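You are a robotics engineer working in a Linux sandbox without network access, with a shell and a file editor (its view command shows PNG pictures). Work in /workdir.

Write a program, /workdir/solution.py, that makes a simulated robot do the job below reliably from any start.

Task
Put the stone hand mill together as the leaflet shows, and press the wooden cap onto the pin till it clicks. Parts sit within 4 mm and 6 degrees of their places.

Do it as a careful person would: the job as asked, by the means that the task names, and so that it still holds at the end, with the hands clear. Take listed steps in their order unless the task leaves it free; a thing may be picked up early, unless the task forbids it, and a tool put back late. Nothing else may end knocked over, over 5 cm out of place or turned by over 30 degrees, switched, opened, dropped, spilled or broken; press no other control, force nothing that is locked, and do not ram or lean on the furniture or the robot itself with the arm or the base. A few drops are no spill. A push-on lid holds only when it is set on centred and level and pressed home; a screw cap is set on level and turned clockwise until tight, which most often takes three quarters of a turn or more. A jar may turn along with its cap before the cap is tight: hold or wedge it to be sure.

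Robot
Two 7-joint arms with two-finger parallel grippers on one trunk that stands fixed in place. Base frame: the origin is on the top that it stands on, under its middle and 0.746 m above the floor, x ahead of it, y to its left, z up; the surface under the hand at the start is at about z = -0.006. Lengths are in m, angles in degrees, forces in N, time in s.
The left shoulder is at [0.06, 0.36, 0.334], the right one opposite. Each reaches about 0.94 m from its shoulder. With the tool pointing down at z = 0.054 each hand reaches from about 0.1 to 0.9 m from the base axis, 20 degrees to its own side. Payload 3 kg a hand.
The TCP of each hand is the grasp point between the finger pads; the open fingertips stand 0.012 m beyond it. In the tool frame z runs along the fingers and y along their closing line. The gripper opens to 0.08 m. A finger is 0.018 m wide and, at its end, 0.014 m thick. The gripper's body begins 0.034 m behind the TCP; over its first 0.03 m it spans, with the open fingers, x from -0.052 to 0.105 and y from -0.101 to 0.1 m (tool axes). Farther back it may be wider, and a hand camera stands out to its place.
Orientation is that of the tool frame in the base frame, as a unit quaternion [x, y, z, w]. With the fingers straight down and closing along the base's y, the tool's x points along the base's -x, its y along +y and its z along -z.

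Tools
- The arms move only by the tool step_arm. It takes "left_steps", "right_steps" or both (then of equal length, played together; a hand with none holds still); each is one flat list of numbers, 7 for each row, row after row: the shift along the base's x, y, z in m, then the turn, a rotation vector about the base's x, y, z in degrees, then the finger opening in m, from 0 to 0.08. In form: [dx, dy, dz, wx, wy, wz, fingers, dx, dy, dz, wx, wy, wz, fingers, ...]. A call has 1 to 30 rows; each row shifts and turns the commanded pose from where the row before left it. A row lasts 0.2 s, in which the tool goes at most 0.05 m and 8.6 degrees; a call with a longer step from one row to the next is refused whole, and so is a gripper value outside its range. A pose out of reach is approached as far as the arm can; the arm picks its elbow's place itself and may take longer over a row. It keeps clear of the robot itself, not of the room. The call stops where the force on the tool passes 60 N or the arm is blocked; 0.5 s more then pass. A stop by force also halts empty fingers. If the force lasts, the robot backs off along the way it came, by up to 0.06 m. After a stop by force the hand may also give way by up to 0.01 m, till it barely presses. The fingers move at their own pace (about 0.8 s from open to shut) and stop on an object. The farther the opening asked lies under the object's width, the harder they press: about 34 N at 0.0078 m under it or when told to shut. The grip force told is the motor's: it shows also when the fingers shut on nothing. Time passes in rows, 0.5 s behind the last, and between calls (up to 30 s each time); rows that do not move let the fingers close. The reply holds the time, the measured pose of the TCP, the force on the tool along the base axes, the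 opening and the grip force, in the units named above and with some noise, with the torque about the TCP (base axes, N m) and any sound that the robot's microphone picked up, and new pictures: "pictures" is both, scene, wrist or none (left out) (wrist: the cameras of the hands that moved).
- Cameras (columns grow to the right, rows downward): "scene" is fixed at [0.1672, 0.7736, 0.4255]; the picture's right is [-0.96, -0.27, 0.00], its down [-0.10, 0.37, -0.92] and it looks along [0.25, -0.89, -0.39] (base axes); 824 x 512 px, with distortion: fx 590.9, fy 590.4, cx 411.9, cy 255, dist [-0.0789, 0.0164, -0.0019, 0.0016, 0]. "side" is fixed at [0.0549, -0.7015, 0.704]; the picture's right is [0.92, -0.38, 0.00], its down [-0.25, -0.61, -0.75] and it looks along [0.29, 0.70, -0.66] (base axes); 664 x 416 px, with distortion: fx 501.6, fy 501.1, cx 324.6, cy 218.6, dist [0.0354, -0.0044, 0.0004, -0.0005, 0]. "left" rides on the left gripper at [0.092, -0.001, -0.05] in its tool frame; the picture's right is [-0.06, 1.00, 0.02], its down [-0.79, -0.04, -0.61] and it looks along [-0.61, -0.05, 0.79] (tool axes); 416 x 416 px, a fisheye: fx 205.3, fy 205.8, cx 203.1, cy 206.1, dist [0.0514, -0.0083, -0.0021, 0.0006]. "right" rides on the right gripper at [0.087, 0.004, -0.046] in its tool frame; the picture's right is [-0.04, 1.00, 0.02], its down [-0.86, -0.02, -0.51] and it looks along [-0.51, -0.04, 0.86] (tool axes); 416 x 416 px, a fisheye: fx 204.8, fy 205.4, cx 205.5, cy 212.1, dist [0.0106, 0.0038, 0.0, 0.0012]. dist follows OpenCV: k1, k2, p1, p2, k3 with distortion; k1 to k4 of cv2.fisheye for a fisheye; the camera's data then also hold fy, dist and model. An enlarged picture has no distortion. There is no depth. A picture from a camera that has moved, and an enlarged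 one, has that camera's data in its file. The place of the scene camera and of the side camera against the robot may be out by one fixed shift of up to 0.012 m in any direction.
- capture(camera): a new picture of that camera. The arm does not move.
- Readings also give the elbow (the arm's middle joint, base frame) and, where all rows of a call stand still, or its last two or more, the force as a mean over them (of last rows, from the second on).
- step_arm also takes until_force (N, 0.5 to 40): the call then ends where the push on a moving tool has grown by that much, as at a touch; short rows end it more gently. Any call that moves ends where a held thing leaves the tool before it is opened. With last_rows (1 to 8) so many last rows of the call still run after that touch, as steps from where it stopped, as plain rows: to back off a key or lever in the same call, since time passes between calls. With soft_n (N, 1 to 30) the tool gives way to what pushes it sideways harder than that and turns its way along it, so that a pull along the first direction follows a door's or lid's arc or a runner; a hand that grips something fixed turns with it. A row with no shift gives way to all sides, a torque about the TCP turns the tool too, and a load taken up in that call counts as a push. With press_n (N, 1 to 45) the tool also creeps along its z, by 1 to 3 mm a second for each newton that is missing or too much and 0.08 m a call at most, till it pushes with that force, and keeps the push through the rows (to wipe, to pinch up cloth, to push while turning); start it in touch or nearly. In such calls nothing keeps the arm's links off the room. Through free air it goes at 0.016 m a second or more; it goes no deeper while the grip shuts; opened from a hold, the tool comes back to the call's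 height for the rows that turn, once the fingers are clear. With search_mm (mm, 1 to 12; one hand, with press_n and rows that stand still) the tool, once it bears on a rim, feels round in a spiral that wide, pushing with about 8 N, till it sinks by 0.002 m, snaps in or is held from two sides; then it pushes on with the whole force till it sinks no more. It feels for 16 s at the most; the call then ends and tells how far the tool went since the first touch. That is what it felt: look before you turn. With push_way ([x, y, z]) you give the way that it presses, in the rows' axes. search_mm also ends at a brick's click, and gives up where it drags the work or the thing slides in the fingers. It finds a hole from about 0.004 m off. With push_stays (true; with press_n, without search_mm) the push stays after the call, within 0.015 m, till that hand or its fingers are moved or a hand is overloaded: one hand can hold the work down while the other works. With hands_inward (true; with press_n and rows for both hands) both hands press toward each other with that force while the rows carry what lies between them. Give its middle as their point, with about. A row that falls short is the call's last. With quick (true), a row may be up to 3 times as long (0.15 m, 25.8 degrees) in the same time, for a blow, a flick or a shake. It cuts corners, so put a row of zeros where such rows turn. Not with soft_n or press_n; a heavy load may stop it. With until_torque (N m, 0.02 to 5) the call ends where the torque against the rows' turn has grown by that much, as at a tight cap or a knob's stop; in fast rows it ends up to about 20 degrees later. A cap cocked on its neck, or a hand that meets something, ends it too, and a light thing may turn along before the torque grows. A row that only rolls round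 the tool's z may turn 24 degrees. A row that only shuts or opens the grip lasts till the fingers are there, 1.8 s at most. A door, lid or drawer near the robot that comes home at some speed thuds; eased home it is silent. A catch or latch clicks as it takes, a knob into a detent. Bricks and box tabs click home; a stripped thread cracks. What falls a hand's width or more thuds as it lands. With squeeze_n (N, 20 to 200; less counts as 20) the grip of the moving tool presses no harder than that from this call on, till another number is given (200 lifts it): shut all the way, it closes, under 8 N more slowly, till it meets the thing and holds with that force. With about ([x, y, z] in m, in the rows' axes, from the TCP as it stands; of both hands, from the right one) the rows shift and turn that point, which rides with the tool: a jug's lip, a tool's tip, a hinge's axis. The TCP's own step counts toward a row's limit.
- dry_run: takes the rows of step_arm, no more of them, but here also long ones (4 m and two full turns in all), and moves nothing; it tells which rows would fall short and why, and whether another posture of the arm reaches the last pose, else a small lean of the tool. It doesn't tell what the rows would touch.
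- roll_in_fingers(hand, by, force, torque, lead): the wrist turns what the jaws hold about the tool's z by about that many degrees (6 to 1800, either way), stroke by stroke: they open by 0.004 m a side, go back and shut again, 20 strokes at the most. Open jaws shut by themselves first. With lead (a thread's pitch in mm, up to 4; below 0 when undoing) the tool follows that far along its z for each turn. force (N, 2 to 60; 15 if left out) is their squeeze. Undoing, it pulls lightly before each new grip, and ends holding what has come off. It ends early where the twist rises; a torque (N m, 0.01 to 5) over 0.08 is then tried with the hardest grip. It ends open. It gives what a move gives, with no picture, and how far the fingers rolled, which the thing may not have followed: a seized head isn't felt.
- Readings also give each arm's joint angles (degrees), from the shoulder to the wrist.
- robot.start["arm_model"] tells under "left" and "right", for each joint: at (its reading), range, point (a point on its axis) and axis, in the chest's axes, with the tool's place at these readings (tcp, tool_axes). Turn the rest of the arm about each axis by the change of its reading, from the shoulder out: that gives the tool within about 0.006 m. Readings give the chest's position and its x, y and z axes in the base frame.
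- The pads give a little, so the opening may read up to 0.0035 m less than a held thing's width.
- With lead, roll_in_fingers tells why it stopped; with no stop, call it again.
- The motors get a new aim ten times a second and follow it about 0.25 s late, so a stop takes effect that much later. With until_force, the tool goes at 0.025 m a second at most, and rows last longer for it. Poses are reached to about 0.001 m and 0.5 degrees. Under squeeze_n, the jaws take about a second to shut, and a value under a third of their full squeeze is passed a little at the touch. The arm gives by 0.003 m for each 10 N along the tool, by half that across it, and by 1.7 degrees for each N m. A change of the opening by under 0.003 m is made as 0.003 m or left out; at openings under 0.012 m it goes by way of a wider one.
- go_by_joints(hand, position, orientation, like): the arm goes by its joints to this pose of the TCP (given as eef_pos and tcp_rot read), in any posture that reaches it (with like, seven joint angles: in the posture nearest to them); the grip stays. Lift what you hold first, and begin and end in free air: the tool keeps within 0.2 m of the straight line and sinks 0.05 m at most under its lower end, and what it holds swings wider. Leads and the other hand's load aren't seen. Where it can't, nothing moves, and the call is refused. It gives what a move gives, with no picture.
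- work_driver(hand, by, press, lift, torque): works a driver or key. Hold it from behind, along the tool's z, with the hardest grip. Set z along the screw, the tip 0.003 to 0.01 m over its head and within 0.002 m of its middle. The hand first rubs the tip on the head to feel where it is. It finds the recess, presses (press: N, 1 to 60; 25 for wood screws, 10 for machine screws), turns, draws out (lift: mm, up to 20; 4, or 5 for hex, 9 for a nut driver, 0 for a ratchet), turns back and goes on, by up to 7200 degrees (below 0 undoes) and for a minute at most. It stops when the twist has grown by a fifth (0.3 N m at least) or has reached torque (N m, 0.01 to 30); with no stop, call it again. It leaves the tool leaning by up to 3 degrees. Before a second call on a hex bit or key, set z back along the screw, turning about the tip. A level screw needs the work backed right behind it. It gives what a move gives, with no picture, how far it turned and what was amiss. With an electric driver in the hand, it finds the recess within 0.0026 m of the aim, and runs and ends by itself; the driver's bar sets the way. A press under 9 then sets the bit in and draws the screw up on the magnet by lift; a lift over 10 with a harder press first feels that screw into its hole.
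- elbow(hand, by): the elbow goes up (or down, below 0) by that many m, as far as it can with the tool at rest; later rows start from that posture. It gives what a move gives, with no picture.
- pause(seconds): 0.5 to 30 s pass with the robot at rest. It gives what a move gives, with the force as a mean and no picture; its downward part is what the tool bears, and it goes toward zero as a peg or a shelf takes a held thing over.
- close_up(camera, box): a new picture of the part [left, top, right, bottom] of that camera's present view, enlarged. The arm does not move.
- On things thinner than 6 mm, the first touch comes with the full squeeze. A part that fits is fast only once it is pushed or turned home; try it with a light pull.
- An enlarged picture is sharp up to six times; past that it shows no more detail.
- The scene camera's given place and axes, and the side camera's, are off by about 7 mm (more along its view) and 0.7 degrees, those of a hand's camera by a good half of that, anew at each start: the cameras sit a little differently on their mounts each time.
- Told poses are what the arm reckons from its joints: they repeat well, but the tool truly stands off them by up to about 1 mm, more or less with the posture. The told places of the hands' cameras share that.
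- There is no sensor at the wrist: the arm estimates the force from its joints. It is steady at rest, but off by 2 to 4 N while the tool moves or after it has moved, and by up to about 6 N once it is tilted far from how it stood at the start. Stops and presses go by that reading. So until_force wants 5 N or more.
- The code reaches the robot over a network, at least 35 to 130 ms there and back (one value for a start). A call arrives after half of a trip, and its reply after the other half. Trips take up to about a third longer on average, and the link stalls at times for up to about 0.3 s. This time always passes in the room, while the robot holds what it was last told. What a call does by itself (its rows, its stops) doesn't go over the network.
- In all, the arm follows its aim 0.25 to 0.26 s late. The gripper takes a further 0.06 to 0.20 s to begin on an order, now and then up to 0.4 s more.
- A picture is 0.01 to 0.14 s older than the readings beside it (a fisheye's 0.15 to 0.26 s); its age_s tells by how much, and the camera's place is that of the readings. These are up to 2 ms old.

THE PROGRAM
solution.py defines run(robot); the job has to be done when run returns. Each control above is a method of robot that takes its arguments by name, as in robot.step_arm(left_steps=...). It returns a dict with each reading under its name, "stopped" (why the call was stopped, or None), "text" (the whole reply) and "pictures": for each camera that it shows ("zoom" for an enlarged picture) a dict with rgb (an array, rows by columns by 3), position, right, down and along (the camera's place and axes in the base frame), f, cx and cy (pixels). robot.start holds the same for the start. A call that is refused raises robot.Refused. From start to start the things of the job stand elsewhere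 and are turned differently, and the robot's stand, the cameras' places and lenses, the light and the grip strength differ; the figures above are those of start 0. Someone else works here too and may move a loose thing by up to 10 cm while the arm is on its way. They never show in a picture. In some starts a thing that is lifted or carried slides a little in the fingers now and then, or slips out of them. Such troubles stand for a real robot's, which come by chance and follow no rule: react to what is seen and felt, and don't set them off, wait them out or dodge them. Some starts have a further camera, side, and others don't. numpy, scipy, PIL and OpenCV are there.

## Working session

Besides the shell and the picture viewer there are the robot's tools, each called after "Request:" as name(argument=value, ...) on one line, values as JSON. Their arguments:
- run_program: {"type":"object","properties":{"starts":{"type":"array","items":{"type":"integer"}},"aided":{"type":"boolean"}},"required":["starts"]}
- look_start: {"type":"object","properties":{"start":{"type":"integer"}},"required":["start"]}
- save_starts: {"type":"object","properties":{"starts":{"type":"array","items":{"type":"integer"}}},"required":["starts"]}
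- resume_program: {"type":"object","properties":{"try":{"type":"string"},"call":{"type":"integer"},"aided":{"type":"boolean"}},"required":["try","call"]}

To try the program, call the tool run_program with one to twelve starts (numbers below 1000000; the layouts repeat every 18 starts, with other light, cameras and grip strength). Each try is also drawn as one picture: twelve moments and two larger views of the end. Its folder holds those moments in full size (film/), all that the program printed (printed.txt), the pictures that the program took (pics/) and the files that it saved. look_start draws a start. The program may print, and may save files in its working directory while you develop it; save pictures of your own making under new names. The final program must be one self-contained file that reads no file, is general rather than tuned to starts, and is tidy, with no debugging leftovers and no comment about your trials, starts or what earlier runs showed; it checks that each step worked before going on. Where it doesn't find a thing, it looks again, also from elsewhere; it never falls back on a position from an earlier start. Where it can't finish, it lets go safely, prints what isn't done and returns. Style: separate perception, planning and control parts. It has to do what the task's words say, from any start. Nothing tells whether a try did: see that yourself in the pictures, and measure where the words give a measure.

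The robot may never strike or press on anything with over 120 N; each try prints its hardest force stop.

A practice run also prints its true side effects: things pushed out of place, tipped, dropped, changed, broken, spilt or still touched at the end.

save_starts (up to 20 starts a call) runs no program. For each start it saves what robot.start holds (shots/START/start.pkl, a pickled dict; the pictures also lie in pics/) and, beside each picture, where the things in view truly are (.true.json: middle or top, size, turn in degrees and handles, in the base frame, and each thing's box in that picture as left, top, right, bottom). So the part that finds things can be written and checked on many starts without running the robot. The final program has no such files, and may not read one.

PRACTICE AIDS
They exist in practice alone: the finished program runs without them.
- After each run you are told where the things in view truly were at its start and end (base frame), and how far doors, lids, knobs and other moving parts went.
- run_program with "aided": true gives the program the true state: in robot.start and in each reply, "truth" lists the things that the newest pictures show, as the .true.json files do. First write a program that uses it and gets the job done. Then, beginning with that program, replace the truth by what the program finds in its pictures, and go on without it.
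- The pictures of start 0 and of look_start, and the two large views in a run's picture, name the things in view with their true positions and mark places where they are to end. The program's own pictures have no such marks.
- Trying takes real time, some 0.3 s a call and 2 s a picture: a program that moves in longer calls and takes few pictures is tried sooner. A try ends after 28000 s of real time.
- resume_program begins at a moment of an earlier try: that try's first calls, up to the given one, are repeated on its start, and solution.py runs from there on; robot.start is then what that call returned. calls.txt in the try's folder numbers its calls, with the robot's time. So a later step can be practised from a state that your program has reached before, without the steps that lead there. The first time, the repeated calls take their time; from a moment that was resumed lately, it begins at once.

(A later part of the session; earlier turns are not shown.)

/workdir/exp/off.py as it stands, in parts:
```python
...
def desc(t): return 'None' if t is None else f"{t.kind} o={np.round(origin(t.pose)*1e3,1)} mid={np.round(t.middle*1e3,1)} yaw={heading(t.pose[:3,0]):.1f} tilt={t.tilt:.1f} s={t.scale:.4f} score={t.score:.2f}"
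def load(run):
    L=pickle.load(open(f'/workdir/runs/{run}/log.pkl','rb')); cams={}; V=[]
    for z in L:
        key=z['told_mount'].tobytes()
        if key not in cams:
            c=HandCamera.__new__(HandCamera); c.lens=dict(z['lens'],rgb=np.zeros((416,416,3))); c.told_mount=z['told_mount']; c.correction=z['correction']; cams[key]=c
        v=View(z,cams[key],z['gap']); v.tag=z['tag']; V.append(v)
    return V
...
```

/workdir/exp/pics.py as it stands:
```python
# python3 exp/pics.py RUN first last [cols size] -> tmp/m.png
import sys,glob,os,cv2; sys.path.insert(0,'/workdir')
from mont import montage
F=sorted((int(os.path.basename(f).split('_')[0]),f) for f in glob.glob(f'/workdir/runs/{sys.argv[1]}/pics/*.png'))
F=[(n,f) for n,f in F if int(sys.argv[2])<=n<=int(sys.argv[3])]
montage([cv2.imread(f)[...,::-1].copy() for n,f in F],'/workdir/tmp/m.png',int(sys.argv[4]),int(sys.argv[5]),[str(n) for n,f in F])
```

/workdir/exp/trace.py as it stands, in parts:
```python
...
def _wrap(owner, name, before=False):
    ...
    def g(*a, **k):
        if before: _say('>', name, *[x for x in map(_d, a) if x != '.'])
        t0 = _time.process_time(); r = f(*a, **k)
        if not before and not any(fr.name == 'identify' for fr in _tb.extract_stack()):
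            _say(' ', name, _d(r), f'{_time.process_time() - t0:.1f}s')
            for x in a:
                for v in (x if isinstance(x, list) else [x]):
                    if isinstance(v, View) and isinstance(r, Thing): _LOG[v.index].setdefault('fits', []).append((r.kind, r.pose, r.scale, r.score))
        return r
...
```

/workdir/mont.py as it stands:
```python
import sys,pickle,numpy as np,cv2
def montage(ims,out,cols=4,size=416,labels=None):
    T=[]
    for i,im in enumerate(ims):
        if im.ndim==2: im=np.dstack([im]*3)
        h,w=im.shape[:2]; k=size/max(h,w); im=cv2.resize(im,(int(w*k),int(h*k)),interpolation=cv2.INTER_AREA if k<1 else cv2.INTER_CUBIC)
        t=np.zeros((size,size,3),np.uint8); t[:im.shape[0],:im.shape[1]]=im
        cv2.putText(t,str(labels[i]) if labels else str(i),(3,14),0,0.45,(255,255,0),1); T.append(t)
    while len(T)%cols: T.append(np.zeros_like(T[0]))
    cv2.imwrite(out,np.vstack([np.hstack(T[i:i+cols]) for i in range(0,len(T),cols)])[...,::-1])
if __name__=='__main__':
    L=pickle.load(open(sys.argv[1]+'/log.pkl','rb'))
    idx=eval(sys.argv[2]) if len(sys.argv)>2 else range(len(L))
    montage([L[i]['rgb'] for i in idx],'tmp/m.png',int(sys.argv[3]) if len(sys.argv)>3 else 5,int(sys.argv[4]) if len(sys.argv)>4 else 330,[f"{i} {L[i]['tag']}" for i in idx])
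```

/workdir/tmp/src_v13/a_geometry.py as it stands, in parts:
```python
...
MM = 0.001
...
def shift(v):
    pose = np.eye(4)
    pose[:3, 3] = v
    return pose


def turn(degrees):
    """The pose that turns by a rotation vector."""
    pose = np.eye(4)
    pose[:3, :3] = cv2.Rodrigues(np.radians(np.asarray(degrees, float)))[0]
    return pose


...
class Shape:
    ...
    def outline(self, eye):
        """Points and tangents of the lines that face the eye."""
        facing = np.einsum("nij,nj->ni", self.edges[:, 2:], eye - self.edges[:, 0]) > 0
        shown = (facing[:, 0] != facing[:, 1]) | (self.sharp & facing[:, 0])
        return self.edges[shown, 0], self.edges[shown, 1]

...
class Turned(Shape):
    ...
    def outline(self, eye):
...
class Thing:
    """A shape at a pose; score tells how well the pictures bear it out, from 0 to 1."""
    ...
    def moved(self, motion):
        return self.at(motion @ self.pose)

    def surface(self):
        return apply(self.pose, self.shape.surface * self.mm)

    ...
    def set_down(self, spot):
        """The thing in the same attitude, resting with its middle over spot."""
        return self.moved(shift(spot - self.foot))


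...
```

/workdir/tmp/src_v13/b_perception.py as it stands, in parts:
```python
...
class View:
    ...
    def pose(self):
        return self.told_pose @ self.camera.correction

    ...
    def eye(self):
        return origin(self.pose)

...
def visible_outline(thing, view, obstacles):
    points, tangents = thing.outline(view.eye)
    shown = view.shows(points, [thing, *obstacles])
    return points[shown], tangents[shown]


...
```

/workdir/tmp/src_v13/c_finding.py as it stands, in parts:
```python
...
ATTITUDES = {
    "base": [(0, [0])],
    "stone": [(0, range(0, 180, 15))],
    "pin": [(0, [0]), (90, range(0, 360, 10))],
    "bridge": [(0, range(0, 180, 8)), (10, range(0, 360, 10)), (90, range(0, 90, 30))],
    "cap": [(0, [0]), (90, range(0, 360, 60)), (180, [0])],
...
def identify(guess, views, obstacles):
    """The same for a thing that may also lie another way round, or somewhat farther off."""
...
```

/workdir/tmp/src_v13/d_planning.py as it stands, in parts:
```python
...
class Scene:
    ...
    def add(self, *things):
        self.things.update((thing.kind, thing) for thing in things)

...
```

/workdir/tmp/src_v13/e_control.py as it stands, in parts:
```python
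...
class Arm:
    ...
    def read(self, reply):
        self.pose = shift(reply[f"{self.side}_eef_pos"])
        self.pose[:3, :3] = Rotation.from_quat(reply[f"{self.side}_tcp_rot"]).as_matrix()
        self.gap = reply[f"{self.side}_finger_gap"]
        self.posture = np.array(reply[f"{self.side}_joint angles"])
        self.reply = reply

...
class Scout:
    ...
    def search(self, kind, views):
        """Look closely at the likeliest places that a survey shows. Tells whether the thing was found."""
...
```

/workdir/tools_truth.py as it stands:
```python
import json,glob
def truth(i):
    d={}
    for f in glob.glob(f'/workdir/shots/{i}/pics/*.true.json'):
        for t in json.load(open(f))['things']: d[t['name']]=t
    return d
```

```bash
cd /workdir && python3 exp/pics.py 066_start190 364 397 5 250; cat exp/mock.py | cut -c1-240; cat build.sh; cat runs/065_start173/solution.py | tail -5
```

```text
exec(open('exp/sim.py').read().split("if __name__")[0])
import traceback
class Fake:
    class Refused(Exception): pass
    def __init__(s,n,W):
        s.start=pickle.load(open(f'shots/{n}/start.pkl','rb')); s.W=W; s.L=mklimbs(); s.notes=[]; s.pics=0; s.calls=0
        s.q={k:np.array(s.start[k+'_joint angles']) for k in s.L}; s.T={k:s.L[k].tool(s.q[k]) for k in s.L}; s.gap={k:0.08 for k in s.L}; s.held={}
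    def note(s,t):
        t=t+'@'+'/'.join(f.name for f in traceback.extract_stack() if f.name in('grasp','insert','set_down','park','survey','calibrate','close_views','press_cap','release','raise_hands','find_base'))
        if t not in s.notes: s.notes.append(t)
    def reply(s,stopped=None,text=''):
        r=dict(stopped=stopped,text=text,clock=0); s.calls+=1
        for k in s.L: r.update({k+'_eef_pos':origin(s.T[k]).copy(),k+'_tcp_rot':Rotation.from_matrix(s.T[k][:3,:3]).as_quat(),k+'_finger_gap':s.gap[k],k+'_wrist_force':[0,0,0],k+'_joint angles':s.q[k]})
        return r
    def put(s,k,q):
        l=s.L[k]; s.q[k]=q; s.T[k]=T=l.tool(q)
        if k in s.held: s.W.add(s.held[k].moved(T))
        P=apply(T,l.body(q))
        for o in s.W.others():
            near=P[length(P-o.middle)<o.extent]
            if len(near) and o.distance(near).min()<0.001: s.note(f'{k[0]} hits {o.kind}')
        if s.W.clearance(P,*s.W.things)<-0.005: s.note(f'{k[0]} edge')
        if abs(swivel(l,q))>25: s.note(f'{k[0]} swivel')
        R=np.array(model[k]['range'])
        if ((q<R[:,0])|(q>R[:,1])).any(): s.note(f'{k[0]} limit{np.flatnonzero((q<R[:,0])|(q>R[:,1]))+1}')
    def step_arm(s,**a):
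        k='left' if 'left_steps' in a else 'right'; rows=np.reshape(a[k+'_steps'],(-1,7)); T=s.T[k]
        assert len(rows)<=30 and length(rows[:,:3]).max()<=0.05 and length(rows[:,3:6]).max()<=8.6 and 0<=rows[0,6]<=0.08
        for i,r in enumerate(rows):
            T=shift(r[:3])@turn_about(origin(T),r[3:6])@T
            if i%4==3 or i==len(rows)-1: s.put(k,s.L[k].settle(T,s.q[k],False))
        g=rows[-1,6]
        if g==0 and k not in s.held and s.gap[k]>0:
            o=min((s.W.things[x] for x in SEATS),key=lambda o:o.distance(origin(T)[None])[0])
            s.gap[k]=0
            if o.distance(origin(T)[None])[0]<0.015: s.held[k]=EXPECT[0].moved(inverse(T)); s.gap[k]=EXPECT[1]
        elif g>0:
            h=s.held.pop(k,None); s.gap[k]=g
            if h and h.kind=='bridge' and s.W.is_over_bed(s.W.things['bridge']): s.W.add(s.W.things['bridge'].moved(shift(-0.0035*Z)))
        if 'until_force' in a and s.gap[k]==0: return s.reply('force','heard: snap')
        return s.reply()
    def go_by_joints(s,hand,position,orientation,like):
        for q in joint_line([s.q[hand],np.array(like)],4): s.put(hand,q)
        return s.reply()
    def pause(s,seconds): return s.reply()
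    def pic(s,k):
        s.pics+=1; P=s.T[k]@s.L[k].camera.told_mount
        return dict(S0['pictures'][k],position=origin(P),right=P[:3,0],down=P[:3,1],along=P[:3,2])
    def capture(s,camera): return dict(pictures={camera:s.pic(camera)})
    def close_up(s,camera,box): return dict(pictures={'zoom':s.pic(camera)})
EXPECT=[None,0]; _pick=Fitter.grasp
def _pk(self,arm,thing,grip): EXPECT[:]=grip.held,grip.width; STEPS.append(thing.kind[0]+arm.side[0].upper()); return _pick(self,arm,thing,grip)
Fitter.grasp=_pk
_lo=lookout
def lookout(scene,limb,entry,load,gap):
    p=_lo(scene,limb,entry,load,gap); v=limb.camera.preview(p,gap)
    STEPS[-1]+=f"({length((origin(p)-origin(entry))[:2])*1e3:.0f}:"+','.join(f"{v.shows(landmarks(scene.things[n],load.kind),[load.moved(p),*scene.others(n)]).mean():.1f}" for n in TAKERS[load.kind])+')'
    return p
def true(kind,views=None):
    t=W.things[kind]
    if views is not None and sum(len(visible_outline(t,v,W.others(kind))[0])>=8 for v in views)<min(2,max(len(views),1)): return replace(t,score=0)
    return replace(t,score=0.8)
overview=lambda v,s:[true('base'),true('leaflet')]
calibrate=lambda cam,v,c,r,k:W.things['base'].on_axis(BED_HEIGHT)[2]
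measure_base=lambda f,v:true('base')
find_board=lambda v,sp,s,o:[true(k) for k in('board','rack') if k in W.things]
candidates=lambda kind,sc,sp,v,o=(),count=1:[t for t in [true(kind,v)] if t.score]
identify=refine=lambda g,v,o:true(g.kind,v)
track=find_held=lambda t,v,o:true(t.kind,[v])
def trial(n,world):
    global W,STEPS; W=world; STEPS=[]; f=Fake(n,W); t0=time.time(); out=[]
    globals()['print']=lambda *a,**k:out.append(' '.join(map(str,a)))
    try: run(f)
    except Exception: out.append(traceback.format_exc()[-700:])
    del globals()['print']
    return f"{' '.join(STEPS)} | {' '.join(out)} | {f.notes} {f.pics}p {f.calls}c {time.time()-t0:.0f}s"
if __name__=='__main__' and len(sys.argv)>1:
    for n in eval(sys.argv[1]): print(n,trial(n,mkscene(n)),flush=True)
#!/bin/bash
# build.sh            -> final solution.py
# build.sh dev [x.py] -> with logging hook (and an experiment's run())
cd /workdir
python3 - "$@" <<'PY'
import sys,glob
parts=[open(f).read().strip('\n') for f in sorted(glob.glob('src/*.py'))]
s='\n\n\n'.join(parts)+'\n'
if len(sys.argv)>1:
    for f in sys.argv[2:]: s+=open(f).read()
    s+=open('exp/hook.py').read()
open('solution.py','w').write(s)
compile(s,'solution.py','exec')
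print(s.count('\n'),'lines')
PY
def run(robot):
    print([l for l in robot.start["text"].split("\n") if not l.startswith(("left", "chest"))])
    robot.close_up(camera="scene", box=[0, 0, 824, 512]) if False else robot.capture(camera="scene")
    robot.capture(camera="left")
```

View /workdir/tmp/m.png

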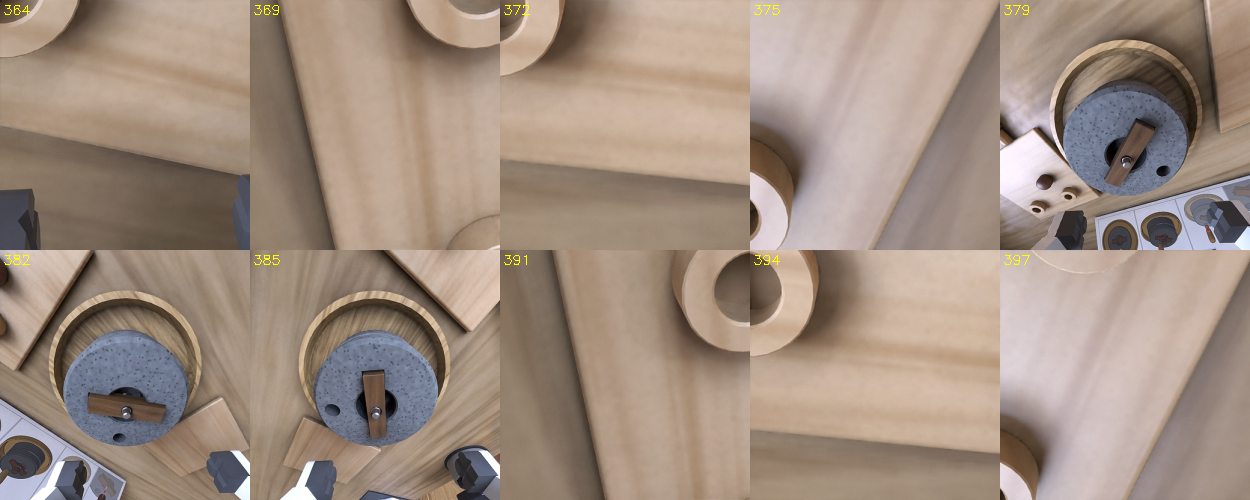

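```bash
cd /workdir && sed -n 1,60p src/c_finding.py; sed -n 1,192p src/b_perception.py; cat exp/hook.py tmp/few.py
```

```text
# How each thing may rest: its tilt, and the turns to try with it (degrees).
ATTITUDES = {
    "base": [(0, [0])],
    "stone": [(0, range(0, 180, 15))],
    "pin": [(0, [0]), (90, range(0, 360, 10))],
    "bridge": [(0, range(0, 180, 8)), (10, range(0, 360, 10)), (90, range(0, 90, 30))],
    "cap": [(0, [0]), (90, range(0, 360, 60)), (180, [0])],
    "handle": [(0, [0]), (86, range(0, 360, 10))],
    "board": [(0, range(0, 90, 3))],
    "leaflet": [(0, range(-24, 25, 2))],
}
SIZES = np.arange(0.88, 1.13, 0.04)
CELL = 0.06
CERTAIN, RECOGNISED, STILL_THERE, FAINT = 0.68, 0.55, 0.42, 0.35


def doubted(thing, obstacles):
    """The thing with its score lowered as far as it cuts into others."""
    return replace(thing, score=thing.score - thing.overlap(obstacles))


def candidates(kind, scales, spots, views, obstacles=(), count=1):
    """The likeliest places of a thing that rests near one of the spots, the best first."""
    guesses = [Thing(kind, turn(yaw * Z) @ turn(tilt * Y), scale).set_down(0 * Z)
               for scale in scales for tilt, yaws in ATTITUDES[kind] for yaw in yaws]
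    steps = span_of(CELL / 2, 3 * MM)
    found = sweep(guesses, spots, lattice(steps, steps, [0]), views, obstacles)[:150]
    return distinct(best_first(doubted(thing, obstacles) for thing in found), 0.02, count)


def look_alikes(thing):
    """The thing in those poses that are hard to tell apart from afar."""
    turns = {
        "stone": [0 * Z, 180 * Z],
        "pin": [0 * X, 180 * X],
        "handle": [0 * X, 180 * X],
        "bridge": [angle * X for angle in range(0, 180, 30)],
        "cap": [0 * X, 180 * X, *(apply(turn(angle * Z), 90 * X) for angle in range(0, 360, 60))],
        "rack": [angle * Z for angle in range(0, 360, 90)],
    }.get(thing.kind, [0 * Z])
    return [thing.moved(turn_about(thing.middle, thing.pose[:3, :3] @ degrees)) for degrees in turns]


def refine(guess, views, obstacles):
    """The exact pose of a thing that lies within a centimetre of the guess, from close views."""
    freedom = SLIDING if guess.kind == "base" else FREE
    rough = fit(guess, views, freedom, 6 * MM, obstacles)
    starts = [guess, *(rough.moved(shift(step * axis(rough.pose))) for step in span_of(freedom[2] / 2, 5 * MM))]
    return best_first(doubted(fit(start, views, freedom, 3 * MM, obstacles), obstacles) for start in starts)[0]


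def identify(guess, views, obstacles):
    """The same for a thing that may also lie another way round, or somewhat farther off."""
    found = [refine(thing, views, obstacles) for thing in look_alikes(guess)]
    if best_first(found)[0].score < CERTAIN:
        coarse = [view.coarsened() for view in views]
        for other in candidates(guess.kind, [guess.scale], [guess.foot], coarse, obstacles):
            found += [refine(thing, views, obstacles) for thing in look_alikes(other)]
    return best_first(found)[0]

# ======================================================================================
# Perception
# ======================================================================================

EDGE_CONTRAST = 0.02
DIRECTIONS = 12
VIEW_SLACK = 0.3 * MM


def camera_pose(picture):
    pose = shift(picture["position"])
    axes = np.column_stack([picture["right"], picture["down"], picture["along"]])
    pose[:3, :3] = Rotation.from_matrix(axes).as_matrix()
    return pose


def lens_project(lens, points):
    """Pixels of points given in the camera's frame."""
    centre = np.array([lens["cx"], lens["cy"]])
    if lens.get("model") != "fisheye":
        return points[..., :2] / np.maximum(points[..., 2:], 1e-4) * lens["f"] + centre
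    angle = np.arctan2(length(points[..., :2]), points[..., 2])[..., None]
    bent = angle * np.polyval([*lens["dist"][::-1], 1], np.minimum(angle, 1.4) ** 2)
    return unit(points[..., :2]) * bent * [lens["f"], lens["fy"]] + centre


def sample(image, pixels):
    pixels = np.clip(pixels, -1e4, 1e4).astype(np.float32)
    return cv2.remap(image, pixels[..., 0], pixels[..., 1], cv2.INTER_LINEAR)


def peak_offset(before, peak, after):
    return np.clip(0.5 * (before - after) / np.minimum(before - 2 * peak + after, -1e-9), -1, 1)


class HandCamera:
    """A hand's camera: its told place on the tool, and the correction that calibration finds."""

    def __init__(self, picture, tool):
        self.lens = picture
        self.told_mount = inverse(tool) @ camera_pose(picture)
        self.correction = np.eye(4)

    @property
    def mount(self):
        return self.told_mount @ self.correction

    def preview(self, tool, gap):
        """A view that tells what the camera would see from a tool pose."""
        right, down, along, position = (tool @ self.told_mount)[:3].T
        return View(dict(self.lens, right=right, down=down, along=along, position=position), self, gap)

    def frame(self, tool, points, margin):
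        """The square part of the camera's picture that holds the points with a margin round them."""
        local = to_local(tool @ self.mount, points)
        pixels = lens_project(self.lens, local)
        size = min(self.lens["rgb"].shape[:2])
        half = np.ptp(pixels, axis=0).max() / 2 + self.lens["f"] * margin / length(local).min()
        half = np.clip(half, size / 14, size / 3)
        centre = np.clip((pixels.min(0) + pixels.max(0)) / 2, half, size - half)
        return [int(v) for v in (*(centre - half), *(centre + half))]


class View:
    """One picture of a hand camera."""

    def __init__(self, picture, camera, gap):
        self.picture, self.camera, self.gap = picture, camera, gap
        self.told_pose = camera_pose(picture)
        self.tool = self.told_pose @ inverse(camera.told_mount)
        self.size = np.array(picture["rgb"].shape[1::-1])

    @property
    def pose(self):
        return self.told_pose @ self.camera.correction

    @property
    def eye(self):
        return origin(self.pose)

    def project(self, points):
        return lens_project(self.picture, to_local(self.pose, points))

    def coarsened(self, focal_length=160):
        """An enlarged picture with fewer pixels."""
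        factor = focal_length / self.picture["f"]
        rgb = cv2.resize(self.picture["rgb"], None, fx=factor, fy=factor, interpolation=cv2.INTER_AREA)
        centre = {name: (self.picture[name] + 0.5) * factor - 0.5 for name in ("cx", "cy")}
        return View(dict(self.picture, rgb=rgb, f=focal_length, **centre), self.camera, self.gap)

    def on_level(self, pixels, height):
        """Where the rays through pixels of an enlarged picture meet a level plane."""
        flat = (pixels - [self.picture["cx"], self.picture["cy"]]) / self.picture["f"]
        rays = np.column_stack([flat, np.ones(len(flat))]) @ self.pose[:3, :3].T
        return self.eye + rays * (height - self.eye[2]) / rays[:, 2:]

    def linearise(self, points, tangents):
        """Pixels of edge points, their change per metre of shift, and the edges' normals."""
        pixels = self.project(points[:, None] + np.vstack([0 * Z, 1e-4 * np.eye(3)]))
        rate = (pixels[:, 1:] - pixels[:, :1]) / 1e-4
        along = unit(np.einsum("ni,nij->nj", tangents, rate))
        return pixels[:, 0], rate, along[:, ::-1] * [-1, 1]

    def shows(self, points, obstacles=()):
        """Which points lie in the picture, hidden neither by the hand nor by the obstacles."""
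        pixels = self.project(points)
        shown = ((pixels > 4) & (pixels < self.size - 5)).all(1)
        shown &= unit(points - self.eye) @ axis(self.pose) > 0.5
        for frame, low, high in [*finger_boxes(self.gap), PALM_BOX]:
            eye = to_local(self.tool @ frame, self.eye)
            rays = to_local(self.tool @ frame, points) - eye + 1e-12
            near, far = (low - 0.7 * MM - eye) / rays, (high + 0.7 * MM - eye) / rays
            enter, leave = np.minimum(near, far).max(1), np.maximum(near, far).min(1)
            shown &= ~((enter < leave) & (enter < 1) & (leave > 0))
        steps = np.cumsum(np.linspace(1, 9, 28))[:, None] * MM
        for thing in obstacles:
            trail = points[shown, None] + unit(self.eye - points[shown])[:, None] * steps
            near = length(trail - thing.middle) < thing.extent
            near[near] = thing.distance(trail[near]) < -0.15 * MM
            shown[shown] = ~near.any(1)
        return shown

    @cached_property
    def colour(self):
        return cv2.GaussianBlur(self.picture["rgb"].astype(np.float32), (0, 0), 0.9)

    @cached_property
    def tensor(self):
        """Products of the colour gradients (xx, xy, yy), relative to the brightness nearby."""
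        level = 8 * (cv2.GaussianBlur(self.colour.mean(2), (0, 0), 8)[..., None] + 15)
        gx = cv2.Sobel(self.colour, cv2.CV_32F, 1, 0) / level
        gy = cv2.Sobel(self.colour, cv2.CV_32F, 0, 1) / level
        gx, gy = (2 * g - g.mean(2, keepdims=True) for g in (gx, gy))
        return np.dstack([(gx * gx).mean(2), (gx * gy).mean(2), (gy * gy).mean(2)])

    @staticmethod
    def contrast(tensor, nx, ny):
        """The strength of an edge with this normal; edges that run another way count for nothing."""
        xx, xy, yy = np.moveaxis(tensor, -1, 0)
        across = xx * nx * nx + 2 * xy * nx * ny + yy * ny * ny
        return np.sqrt(np.maximum(across - 5 * (xx + yy - across), 0))

    def profiles(self, pixels, normals, offsets):
        """Edge strength at offsets along each normal, averaged over a short piece of the edge."""
        line = pixels[:, None] + normals[:, None] * offsets[:, None]
        along = normals[:, None, ::-1] * [-1, 1]
        tensor = sum(sample(self.tensor, line + k * along) for k in (-1.5, 0, 1.5)) / 3
        return self.contrast(tensor, normals[:, :1], normals[:, 1:])

    @cached_property
    def edge_maps(self):
        """For each direction, how surely such an edge passes within a pixel or so."""
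        maps = []
        for angle in np.arange(DIRECTIONS) * np.pi / DIRECTIONS:
            strength = self.contrast(self.tensor, np.cos(angle), np.sin(angle)).astype(np.float32)
            usual = cv2.GaussianBlur(strength, (0, 0), 7)
            sure = strength / (strength + usual + EDGE_CONTRAST)
            maps.append(cv2.GaussianBlur(cv2.dilate(sure, np.ones((3, 3))), (0, 0), 0.6))
        return np.array(maps)


def visible_outline(thing, view, obstacles):
    points, tangents = thing.outline(view.eye)
    shown = view.shows(points, [thing, *obstacles])
    return points[shown], tangents[shown]


def match_edges(view, points, tangents, reach):
    """For each outline point: its offset to the picture's edge nearby (pixels), how sure that
    edge is, and how the offset changes when the point shifts."""
    pixels, rate, normals = view.linearise(points, tangents)
    gain = np.einsum("nij,nj->ni", rate, normals)
    span = np.clip(reach * np.median(length(gain)), 2, 40)
    offsets = np.arange(-np.ceil(span) - 1, np.ceil(span) + 2)
    strength = view.profiles(pixels, normals, offsets)
    before, middle, after = strength[:, :-2], strength[:, 1:-1], strength[:, 2:]
    sure = middle / (middle + EDGE_CONTRAST) * ((middle >= before) & (middle > after))
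    best = np.arange(len(points)), (sure * np.exp(-(offsets[1:-1] / span) ** 2)).argmax(1)
    return offsets[1:-1][best[1]] + peak_offset(before[best], middle[best], after[best]), sure[best], gain, span


def agreement(thing, views, nudges, obstacles):
    """How much of the thing's visible outline lies on edges of the pictures, from 0 to 1."""
    marks = []
    for view, nudge in zip(views, nudges):
        points, tangents = visible_outline(thing, view, obstacles)
        if len(points) >= 8:
            offset, sure, _, span = match_edges(view, points + nudge, tangents, 0.8 * MM)
            marks.append(np.minimum(2 * sure, 1) * np.exp(-(offset / (0.6 * span)) ** 2))
    return float(np.concatenate(marks).mean()) if marks else 0.0




# ---- dev hook ----
import pickle as _pickle, traceback as _tb, time as _time
_LOG = []
TAG = ['']
_vi = View.__init__
def _init(self, picture, camera, gap):
    _vi(self, picture, camera, gap)
    if picture['rgb'] is camera.lens['rgb']: return
    self.index = len(_LOG)
    _LOG.append(dict(picture, gap=gap, cam=camera, tag=TAG[0] or '/'.join(f.name for f in _tb.extract_stack()[-5:-2])))
View.__init__ = _init
_run = run
def run(robot):
    t0 = _time.process_time()
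    try:
        _run(robot)
    except Exception as e:
        open('crash.txt', 'w').write(_tb.format_exc()); print('CRASH', repr(e))
    finally:
        for z in _LOG:
            c = z.pop('cam'); z['told_mount'] = c.told_mount; z['correction'] = c.correction
            z['lens'] = {k: v for k, v in c.lens.items() if k != 'rgb'}
        _pickle.dump(_LOG, open('log.pkl', 'wb'))
        import resource as _r; print('pictures', len(_LOG), 'cpu', round(_time.process_time() - t0), 'MB', _r.getrusage(0).ru_maxrss // 1024, 'of which log', sum(z['rgb'].nbytes for z in _LOG) >> 20)

Job.MOST_TROUBLES = 6
```

```bash
cd /workdir && printf '\nJob.MOST_TROUBLES = 4\n' > tmp/few.py && ./build.sh dev exp/trace.py tmp/few.py; ls exp; ls runs/*/log.pkl | wc -l; ls runs/*/log.pkl | tail -50 | xargs -n1 dirname | xargs -n1 basename | tr '\n' ' '; df -h /workdir | tail -1
```

```text
2418 lines
absent.py
aid.py
cal.py
callof.py
centre.py
chain.py
coltest.py
cover.py
dragtest.py
drop.py
dropper.py
e1.py
e10.py
e11.py
e12.py
e13.py
e14.py
e15.py
e16.py
e2.py
e3.py
e4.py
e5.py
e6.py
e7.py
e8.py
e9.py
fresh.py
fresh2.py
hook.py
k1.py
k10.py
k11.py
k12.py
k13.py
k14.py
k15.py
k16.py
k17.py
k18.py
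k2.py
k3.py
k4.py
k5.py
k6.py
k7.py
k8.py
k9.py
lay.py
leaf.py
lib0.py
meas.py
meas2.py
mkresume.py
mock.py
mock2.py
off.py
par.sh
pics.py
pole.py
probe2.py
probe_col.py
room.py
shape.py
shape2.py
show.py
sim.py
stuck.py
t1.py
t2.py
t3.py
trace.py
unused.py
worker.py
166
040_start101 040_start102 040_start103 040_start106 040_start108 040_start110 040_start112 041_start106 042_start106 043_start100 044_start101 045_start104 045_start105 045_start107 045_start109 045_start111 045_start113 045_start115 045_start117 045_start118 045_start119 047_start131 049_start101 049_start113 049_start131 049_start5 051_start134 052_start11 052_start30 053_start136 054_start134 055_start19 055_start80 056_start144 056_start145 056_start146 056_start147 056_start148 056_start149 056_start150 056_start151 056_start152 056_start153 056_start154 056_start155 058_start161 060_start161 060_start164 060_start22 061_start161 /dev/vda        252G   20G   62G  25% /
```

Request:
run_program(starts=[190])

```text
start 190: the program ran to its end; ended at 695 s after 384 calls; force stops 0; side effects: none; picture: runs/067_start190/film.png
truly, at the start (base frame, m): stone mill base middle [0.312, -0.088, 0.026], turned -93.0 degrees; steel pivot pin middle [0.363, -0.265, 0.04], turned 126.0 degrees; upper millstone middle [0.358, 0.152, 0.021], turned -26.0 degrees; wooden bridge middle [0.316, -0.463, 0.006], turned -32.0 degrees; wooden mill handle middle [0.177, -0.255, 0.009], turned 81.0 degrees; wooden pin cap middle [0.387, -0.323, 0.018], turned -103.0 degrees; hand mill leaflet middle [0.603, -0.1, 0.129], turned -100.0 degrees; beech socket board middle [0.313, -0.307, 0.009], turned -95.0 degrees; square beech board middle [0.322, 0.14, 0.001], turned -96.0 degrees
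truly, at the end (base frame, m): stone mill base middle [0.313, -0.088, 0.026], turned -93.0 degrees; steel pivot pin middle [0.312, -0.088, 0.065], turned 136.0 degrees; upper millstone middle [0.312, -0.088, 0.065], turned -63.0 degrees; wooden bridge middle [0.312, -0.089, 0.08], turned 117.0 degrees; wooden mill handle middle [0.177, -0.255, 0.009], turned 81.0 degrees; wooden pin cap middle [0.3, -0.283, 0.018], turned -101.0 degrees
Trouble: the cap seems to have moved.
Trouble: there is no way to take hold of the cap.
Trouble: there is no way to take hold of the cap.
Trouble: there is no way to take hold of the cap.
Not done: the cap is not home.
Not done: the handle is not home.
pictures 96 cpu 271 MB 391 of which log 47
```

```bash
cd /workdir && cp tmp/final_v13.py solution.py; grep -v " ask " runs/067_start190/trace.txt | tail -28 | cut -c1-200; grep "find_board" runs/067_start190/trace.txt; cat exp/absent.py exp/off.py exp/show.py | cut -c1-220
```

```text
[496s c317 p76]   refine stone([311.8 -88.2  65.3] y-64 t0.1 q0.76) 2.4s
[496s c317 p76]   choose Plan(right cost 1.6 grip 0.8 lean 11>11 final -> cap([312.7 -88.2 100.3] y40 t0.0 q0.90)) 1.3s
[496s c317 p76] > carry_out Plan(right cost 1.6 grip 0.8 lean 11>11 final -> cap([312.7 -88.2 100.3] y40 t0.0 q0.90))
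[496s c317 p76] > grasp right cap([ 387.3 -323.5   17.7] y5 t1.3 q0.90)
[510s c322 p77] > recheck cap([ 387.3 -323.5   17.7] y5 t1.3 q0.90) base([312.7 -88.2  25.8] y-5 t0.0 q0.81) leaflet([507.  -85.3 130. ] y-10 t0.0 q0.52) rack([ 313.4 -307.3    1.2] y-95 t0.0 q0.51) h
[510s c322 p77]   track cap([ 384.8 -325.7   17.7] y5 t1.3 q0.12) 0.1s
[510s c322 p77] !! the cap seems to have moved
[514s c323 p77] > locate cap
[526s c334 p80]   identify cap([ 391.8 -327.3  -15.5] y5 t163.8 q0.96) 6.0s
[526s c334 p80] > review
[545s c344 p83]   refine base([312.9 -88.1  25.8] y-5 t0.0 q0.84) 1.5s
[545s c344 p83]   refine bridge([312.7 -89.3  79.2] y-63 t1.4 q0.70) 1.0s
[545s c344 p83]   refine stone([312.  -88.2  65.3] y-64 t0.1 q0.77) 2.5s
[545s c344 p83] !! there is no way to take hold of the cap
[545s c344 p83] > locate cap
[587s c354 p86]   identify cap([ 390.6 -334.9  -22.9] y4 t27.7 q0.97) 4.2s
[587s c354 p86] > review
[603s c363 p89]   refine base([312.7 -88.1  25.8] y-6 t0.0 q0.84) 1.5s
[603s c363 p89]   refine bridge([312.6 -89.4  79.4] y-63 t1.3 q0.71) 1.1s
[603s c363 p89]   refine stone([311.8 -88.1  65.5] y-64 t0.0 q0.77) 2.5s
[603s c363 p89] !! there is no way to take hold of the cap
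[603s c363 p89] > locate cap
[646s c373 p92]   identify cap([ 393.1 -335.   -22.7] y86 t91.2 q0.98) 3.2s
[646s c373 p92] > review
[660s c382 p95]   refine base([312.8 -88.   25.8] y-6 t0.0 q0.83) 1.6s
[660s c382 p95]   refine bridge([312.6 -89.4  79.4] y-63 t0.6 q0.70) 1.0s
[660s c382 p95]   refine stone([311.9 -88.1  65.4] y-64 t0.1 q0.77) 2.3s
[660s c382 p95] !! there is no way to take hold of the cap
[65s c54 p13]   find_board rack([ 313.4 -307.3    1.2] y-95 t0.0 q0.51) 3.6s
[221s c142 p37]   find_board board([321.  139.7   1.1] y84 t0.0 q0.52) 5.0s
exec(open('exp/off.py').read())
for run in eval(sys.argv[1]):
    V=load(run); R=[i for i,v in enumerate(V) if 'review' in v.tag or any(f[0]=='base' for f in v.picture.get('fits',[])) and 'close_views' in v.tag]
    G=[R[i:i+3] for i in range(0,len(R),3)]; out=[]
    final={f[0]:Thing(*f) for g in G for f in V[g[0]].picture['fits']}
    cal=[v for v in V if 'calibrate' in v.tag][1:6:2]
    t=refine(final['pin'],cal,[final['base']]); out.append(f"-pin {t.score:.2f}/{length(t.middle-final['pin'].middle)*1e3:.0f}")
    for g in G:
        F={f[0]:Thing(*f) for f in V[g[0]].picture['fits']}
        out.append('['+' '.join(f"{k[:2]}{t.score:.2f}"[:] for k,t in F.items()).replace('0.','.')+']')
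        for k in ('stone','bridge','cap','handle'):
            if k not in F:
                t=refine(final[k],[V[i] for i in g],list(F.values())); out.append(f"-{k} {t.score:.2f}/{length(t.middle-final[k].middle)*1e3:.0f}"); break
    print(run[4:],' '.join(out),flush=True)
import sys,pickle,time,glob; sys.path.insert(0,'/workdir')
exec('\n'.join(open(f).read() for f in sorted(glob.glob('/workdir/src/*.py'))))
from mont import montage
from tools_truth import truth
np.set_printoptions(suppress=True,linewidth=200,precision=4)
def draw(view,things,obs=(),k=2):
    im=view.picture['rgb'].astype(np.float32); im=np.clip(im*(120/np.median(im.mean(2)+1))**0.7,0,255).astype(np.uint8)
    im=cv2.resize(im,None,fx=k,fy=k,interpolation=cv2.INTER_CUBIC)
    for t in things:
        p,_=visible_outline(t,view,[o for o in obs if o is not t])
        for u in view.project(p): cv2.circle(im,tuple(np.round(((u+.5)*k-.5)*8).astype(int)),8,(0,255,0),-1,cv2.LINE_AA,3)
    return im
def desc(t): return 'None' if t is None else f"{t.kind} o={np.round(origin(t.pose)*1e3,1)} mid={np.round(t.middle*1e3,1)} yaw={heading(t.pose[:3,0]):.1f} tilt={t.tilt:.1f} s={t.scale:.4f} score={t.score:.2f}"
def load(run):
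    L=pickle.load(open(f'/workdir/runs/{run}/log.pkl','rb')); cams={}; V=[]
    for z in L:
        key=z['told_mount'].tobytes()
        if key not in cams:
            c=HandCamera.__new__(HandCamera); c.lens=dict(z['lens'],rgb=np.zeros((416,416,3))); c.told_mount=z['told_mount']; c.correction=z['correction']; cams[key]=c
        v=View(z,cams[key],z['gap']); v.tag=z['tag']; V.append(v)
    return V
def tr(i): return {k.split()[-1] if 'board' not in k else k.split()[0]:v for k,v in truth(i%18).items()}
# python3 exp/show.py RUN "[idx]" [cols size]  -> tmp/m.png with the fits drawn
exec(open('exp/off.py').read())
V=load(sys.argv[1]); idx=list(eval(sys.argv[2])); ims=[];lab=[]
for i in idx:
    F=[Thing(*f) for f in V[i].picture.get('fits',[])]
    ims.append(draw(V[i],F,F)); lab.append(f"{i} "+' '.join(f'{t.kind[:4]}{t.score:.2f}/{agreement(t,[V[i]],[0],[o for o in F if o is not t]):.2f}' for t in F))
montage(ims,'tmp/m.png',int(sys.argv[3]) if len(sys.argv)>3 else 3,int(sys.argv[4]) if len(sys.argv)>4 else 500,lab)
```

```bash
cd /workdir && cat > exp/share.py <<'E'
exec(open('exp/off.py').read())
import collections
R=collections.defaultdict(list)
runs=[p.split('/')[1] for p in sorted(glob.glob('runs/*/log.pkl'))][-52:]
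for run in runs:
    V=load(run); S={}; seen=set()
    for i,v in enumerate(V):
        for f in v.picture.get('fits',[]):
            key=f[1].tobytes(); t=Thing(*f)
            if key in seen: continue
            seen.add(key)
            vs=[w for w in V[i:i+12] if any(g[1].tobytes()==key for g in w.picture.get('fits',[]))]
            if len(vs)>=2 and t.score>0.42:
                now=dict(S); now.update({g[0]:Thing(*g) for w in V[max(i-2,0):i+3] for g in w.picture.get('fits',[]) if g[3]>0.42 and 'close_views' in w.tag})
                obs=[o for k,o in now.items() if k!=t.kind]
                if run.endswith('190'): obs.append(Thing('rack',shift([0.3134,-0.3073,-0.004])@turn(-95*Z),t.scale))
                n=sum(len(visible_outline(t,w,obs)[0]) for w in vs); m=sum(len(t.outline(w.eye)[0]) for w in vs)
                low=(t.surface()[:,2].min()-S['base'].pose[2,3])*1e3 if 'base' in S else 0
                R[t.kind].append((round(n/m,2),n,round(low,1),round(t.score,2),run[:3]+run[9:],i))
                S[t.kind]=t
for k,L in R.items():
    print(k,len(L),'median',np.median([x[0] for x in L]),np.median([x[1] for x in L])); 
    print('  least share',[tuple(map(lambda a:a if isinstance(a,str) else float(a),x)) for x in sorted(L)[:6]]); print('  lowest',[(float(x[2]),x[4],x[5]) for x in sorted(L,key=lambda x:x[2])[:5]])
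E
timeout 550 python3 exp/share.py
```

```text
base 46 median 0.79 3232.5
  least share [(0.73, 3000.0, 0.0, 0.77, '047131', 2.0), (0.74, 3006.0, 0.0, 0.77, '049131', 2.0), (0.74, 3053.0, 0.0, 0.72, '056149', 2.0), (0.75, 3067.0, 0.0, 0.74, '049113', 2.0), (0.75, 3072.0, 0.0, 0.63, '056155', 2.0), (0.75, 3072.0, 0.0, 0.72, '056146', 2.0)]
  lowest [(0.0, '040100', 2), (0.0, '040101', 2), (0.0, '040102', 2), (0.0, '040103', 2), (0.0, '040106', 2)]
```

```bash
cd /workdir && sed -i 's/\[-52:\]/[-115:-52]/' exp/share.py && sed -i 's/for v in (x if isinstance(x, list) else \[x\])/for v in (x if isinstance(x, (list, tuple)) else [x])/' exp/trace.py && timeout 560 python3 exp/share.py; grep -h "identify\|refine" runs/0[4-6]*/trace.txt | python3 -c "
import sys,re,collections
R=collections.defaultdict(list)
for l in sys.stdin:
    m=re.search(r'(\w+)\(\[\s*(\S+)\s+(\S+)\s+(\S+?)\s*\] y\S+ t(\S+) q(\S+)\)',l)
    if m and float(m[6])>0.55: R[m[1]].append((float(m[4]),float(m[6])))
for k in R: print(k,len(R[k]),sorted(R[k])[:6])
"
```

```text
base 58 median 0.795 3260.0
  least share [(0.73, 2979.0, 0.0, 0.72, '0359', 2.0), (0.73, 3003.0, 0.0, 0.71, '03481', 2.0), (0.73, 3009.0, 0.0, 0.72, '03781', 2.0), (0.74, 3015.0, 0.0, 0.67, '03062', 2.0), (0.74, 3018.0, 0.0, 0.66, '03462', 2.0), (0.74, 3023.0, 0.0, 0.66, '02962', 2.0)]
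  lowest [(0.0, '02728', 2), (0.0, '02730', 2), (0.0, '02731', 2), (0.0, '02735', 2), (0.0, '02954', 2)]
handle 132 [(2.6, 0.86), (3.6, 0.87), (4.0, 0.9), (4.7, 0.85), (5.1, 0.83), (5.5, 0.91)]
bridge 340 [(-8.0, 0.58), (-0.5, 0.87), (-0.5, 0.88), (-0.3, 0.87), (0.2, 0.88), (0.3, 0.87)]
pin 199 [(-3.1, 0.6), (-2.5, 0.69), (-2.1, 0.74), (-1.6, 0.6), (-1.6, 0.6), (-1.3, 0.71)]
cap 229 [(-22.9, 0.97), (-22.7, 0.98), (-15.5, 0.96), (-0.4, 0.94), (2.1, 0.81), (3.0, 0.94)]
stone 381 [(15.3, 0.74), (15.7, 0.79), (16.0, 0.73), (16.2, 0.77), (16.4, 0.82), (16.5, 0.81)]
base 410 [(18.8, 0.66), (18.8, 0.67), (18.8, 0.67), (18.8, 0.69), (18.8, 0.7), (18.8, 0.73)]
```

```bash
cd /workdir && cat > tmp/ph.py <<'E'
exec(open('exp/off.py').read())
V=load('067_start190'); T,table,scale,mid=pickle.load(open('runs/067_start190/scene.pkl','rb'))
S={k:Thing(k,*v) for k,v in T.items()}; obs=[t for k,t in S.items() if k!='cap']
g=Thing('cap',np.eye(4),scale); g=g.moved(shift(np.array([387.3,-323.5,17.7])*MM-g.middle))
for a in (78,84,90):
    vs=V[a:a+3]; t=identify(g,vs,obs); print(desc(t),[len(visible_outline(t,w,obs)[0]) for w in vs],[len(t.outline(w.eye)[0]) for w in vs])
# other parts, absent, at the same place
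for kind in ('pin','bridge','handle'):
    for tilt,yaws in ATTITUDES[kind][:2]:
        h=Thing(kind,turn(tilt*Y),scale).set_down(g.foot); o=[t for k,t in S.items() if k not in(kind,'cap')]
        t=identify(h,V[78:81],o); print(desc(t),[len(visible_outline(t,w,o)[0]) for w in V[78:81]])
E
python3 tmp/ph.py
```

```text
cap o=[ 358.5 -353.    15.7] mid=[ 357.4 -357.1   26.1] yaw=-33.1 tilt=21.9 s=1.0270 score=0.73 [33, 29, 29] [106, 114, 118]
cap o=[ 391.3 -327.1    2. ] mid=[ 391.2 -328.4   -9.3] yaw=-0.5 tilt=173.6 s=1.0270 score=0.70 [19, 0, 0] [115, 108, 118]
cap o=[ 391.4 -326.5    1.1] mid=[ 391.6 -326.5  -10.2] yaw=8.3 tilt=178.8 s=1.0270 score=0.74 [19, 0, 0] [116, 109, 116]
pin o=[ 392.5 -331.2   92.5] mid=[ 388.2 -328.4   59.2] yaw=0.7 tilt=171.2 s=1.0270 score=0.10 [101, 101, 69]
pin o=[ 353.7 -323.2   11. ] mid=[ 387.2 -325.2   13.3] yaw=-2.0 tilt=86.0 s=1.0270 score=0.06 [164, 172, 176]
bridge o=[ 358.6 -354.7   28.4] mid=[ 357.9 -360.3   35.5] yaw=-5.1 tilt=38.5 s=1.0270 score=0.38 [37, 26, 7]
bridge o=[ 358.6 -354.7   28.4] mid=[ 357.9 -360.3   35.5] yaw=-5.1 tilt=38.5 s=1.0270 score=0.38 [37, 26, 7]
handle o=[ 393.5 -306.9   75.3] mid=[ 389.2 -339.6   41.5] yaw=-8.4 tilt=135.7 s=1.0270 score=0.22 [90, 70, 90]
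handle o=[ 428.2 -331.4   22.9] mid=[ 381.2 -327.1   21.2] yaw=-14.7 tilt=92.0 s=1.0270 score=0.19 [130, 103, 107]
```

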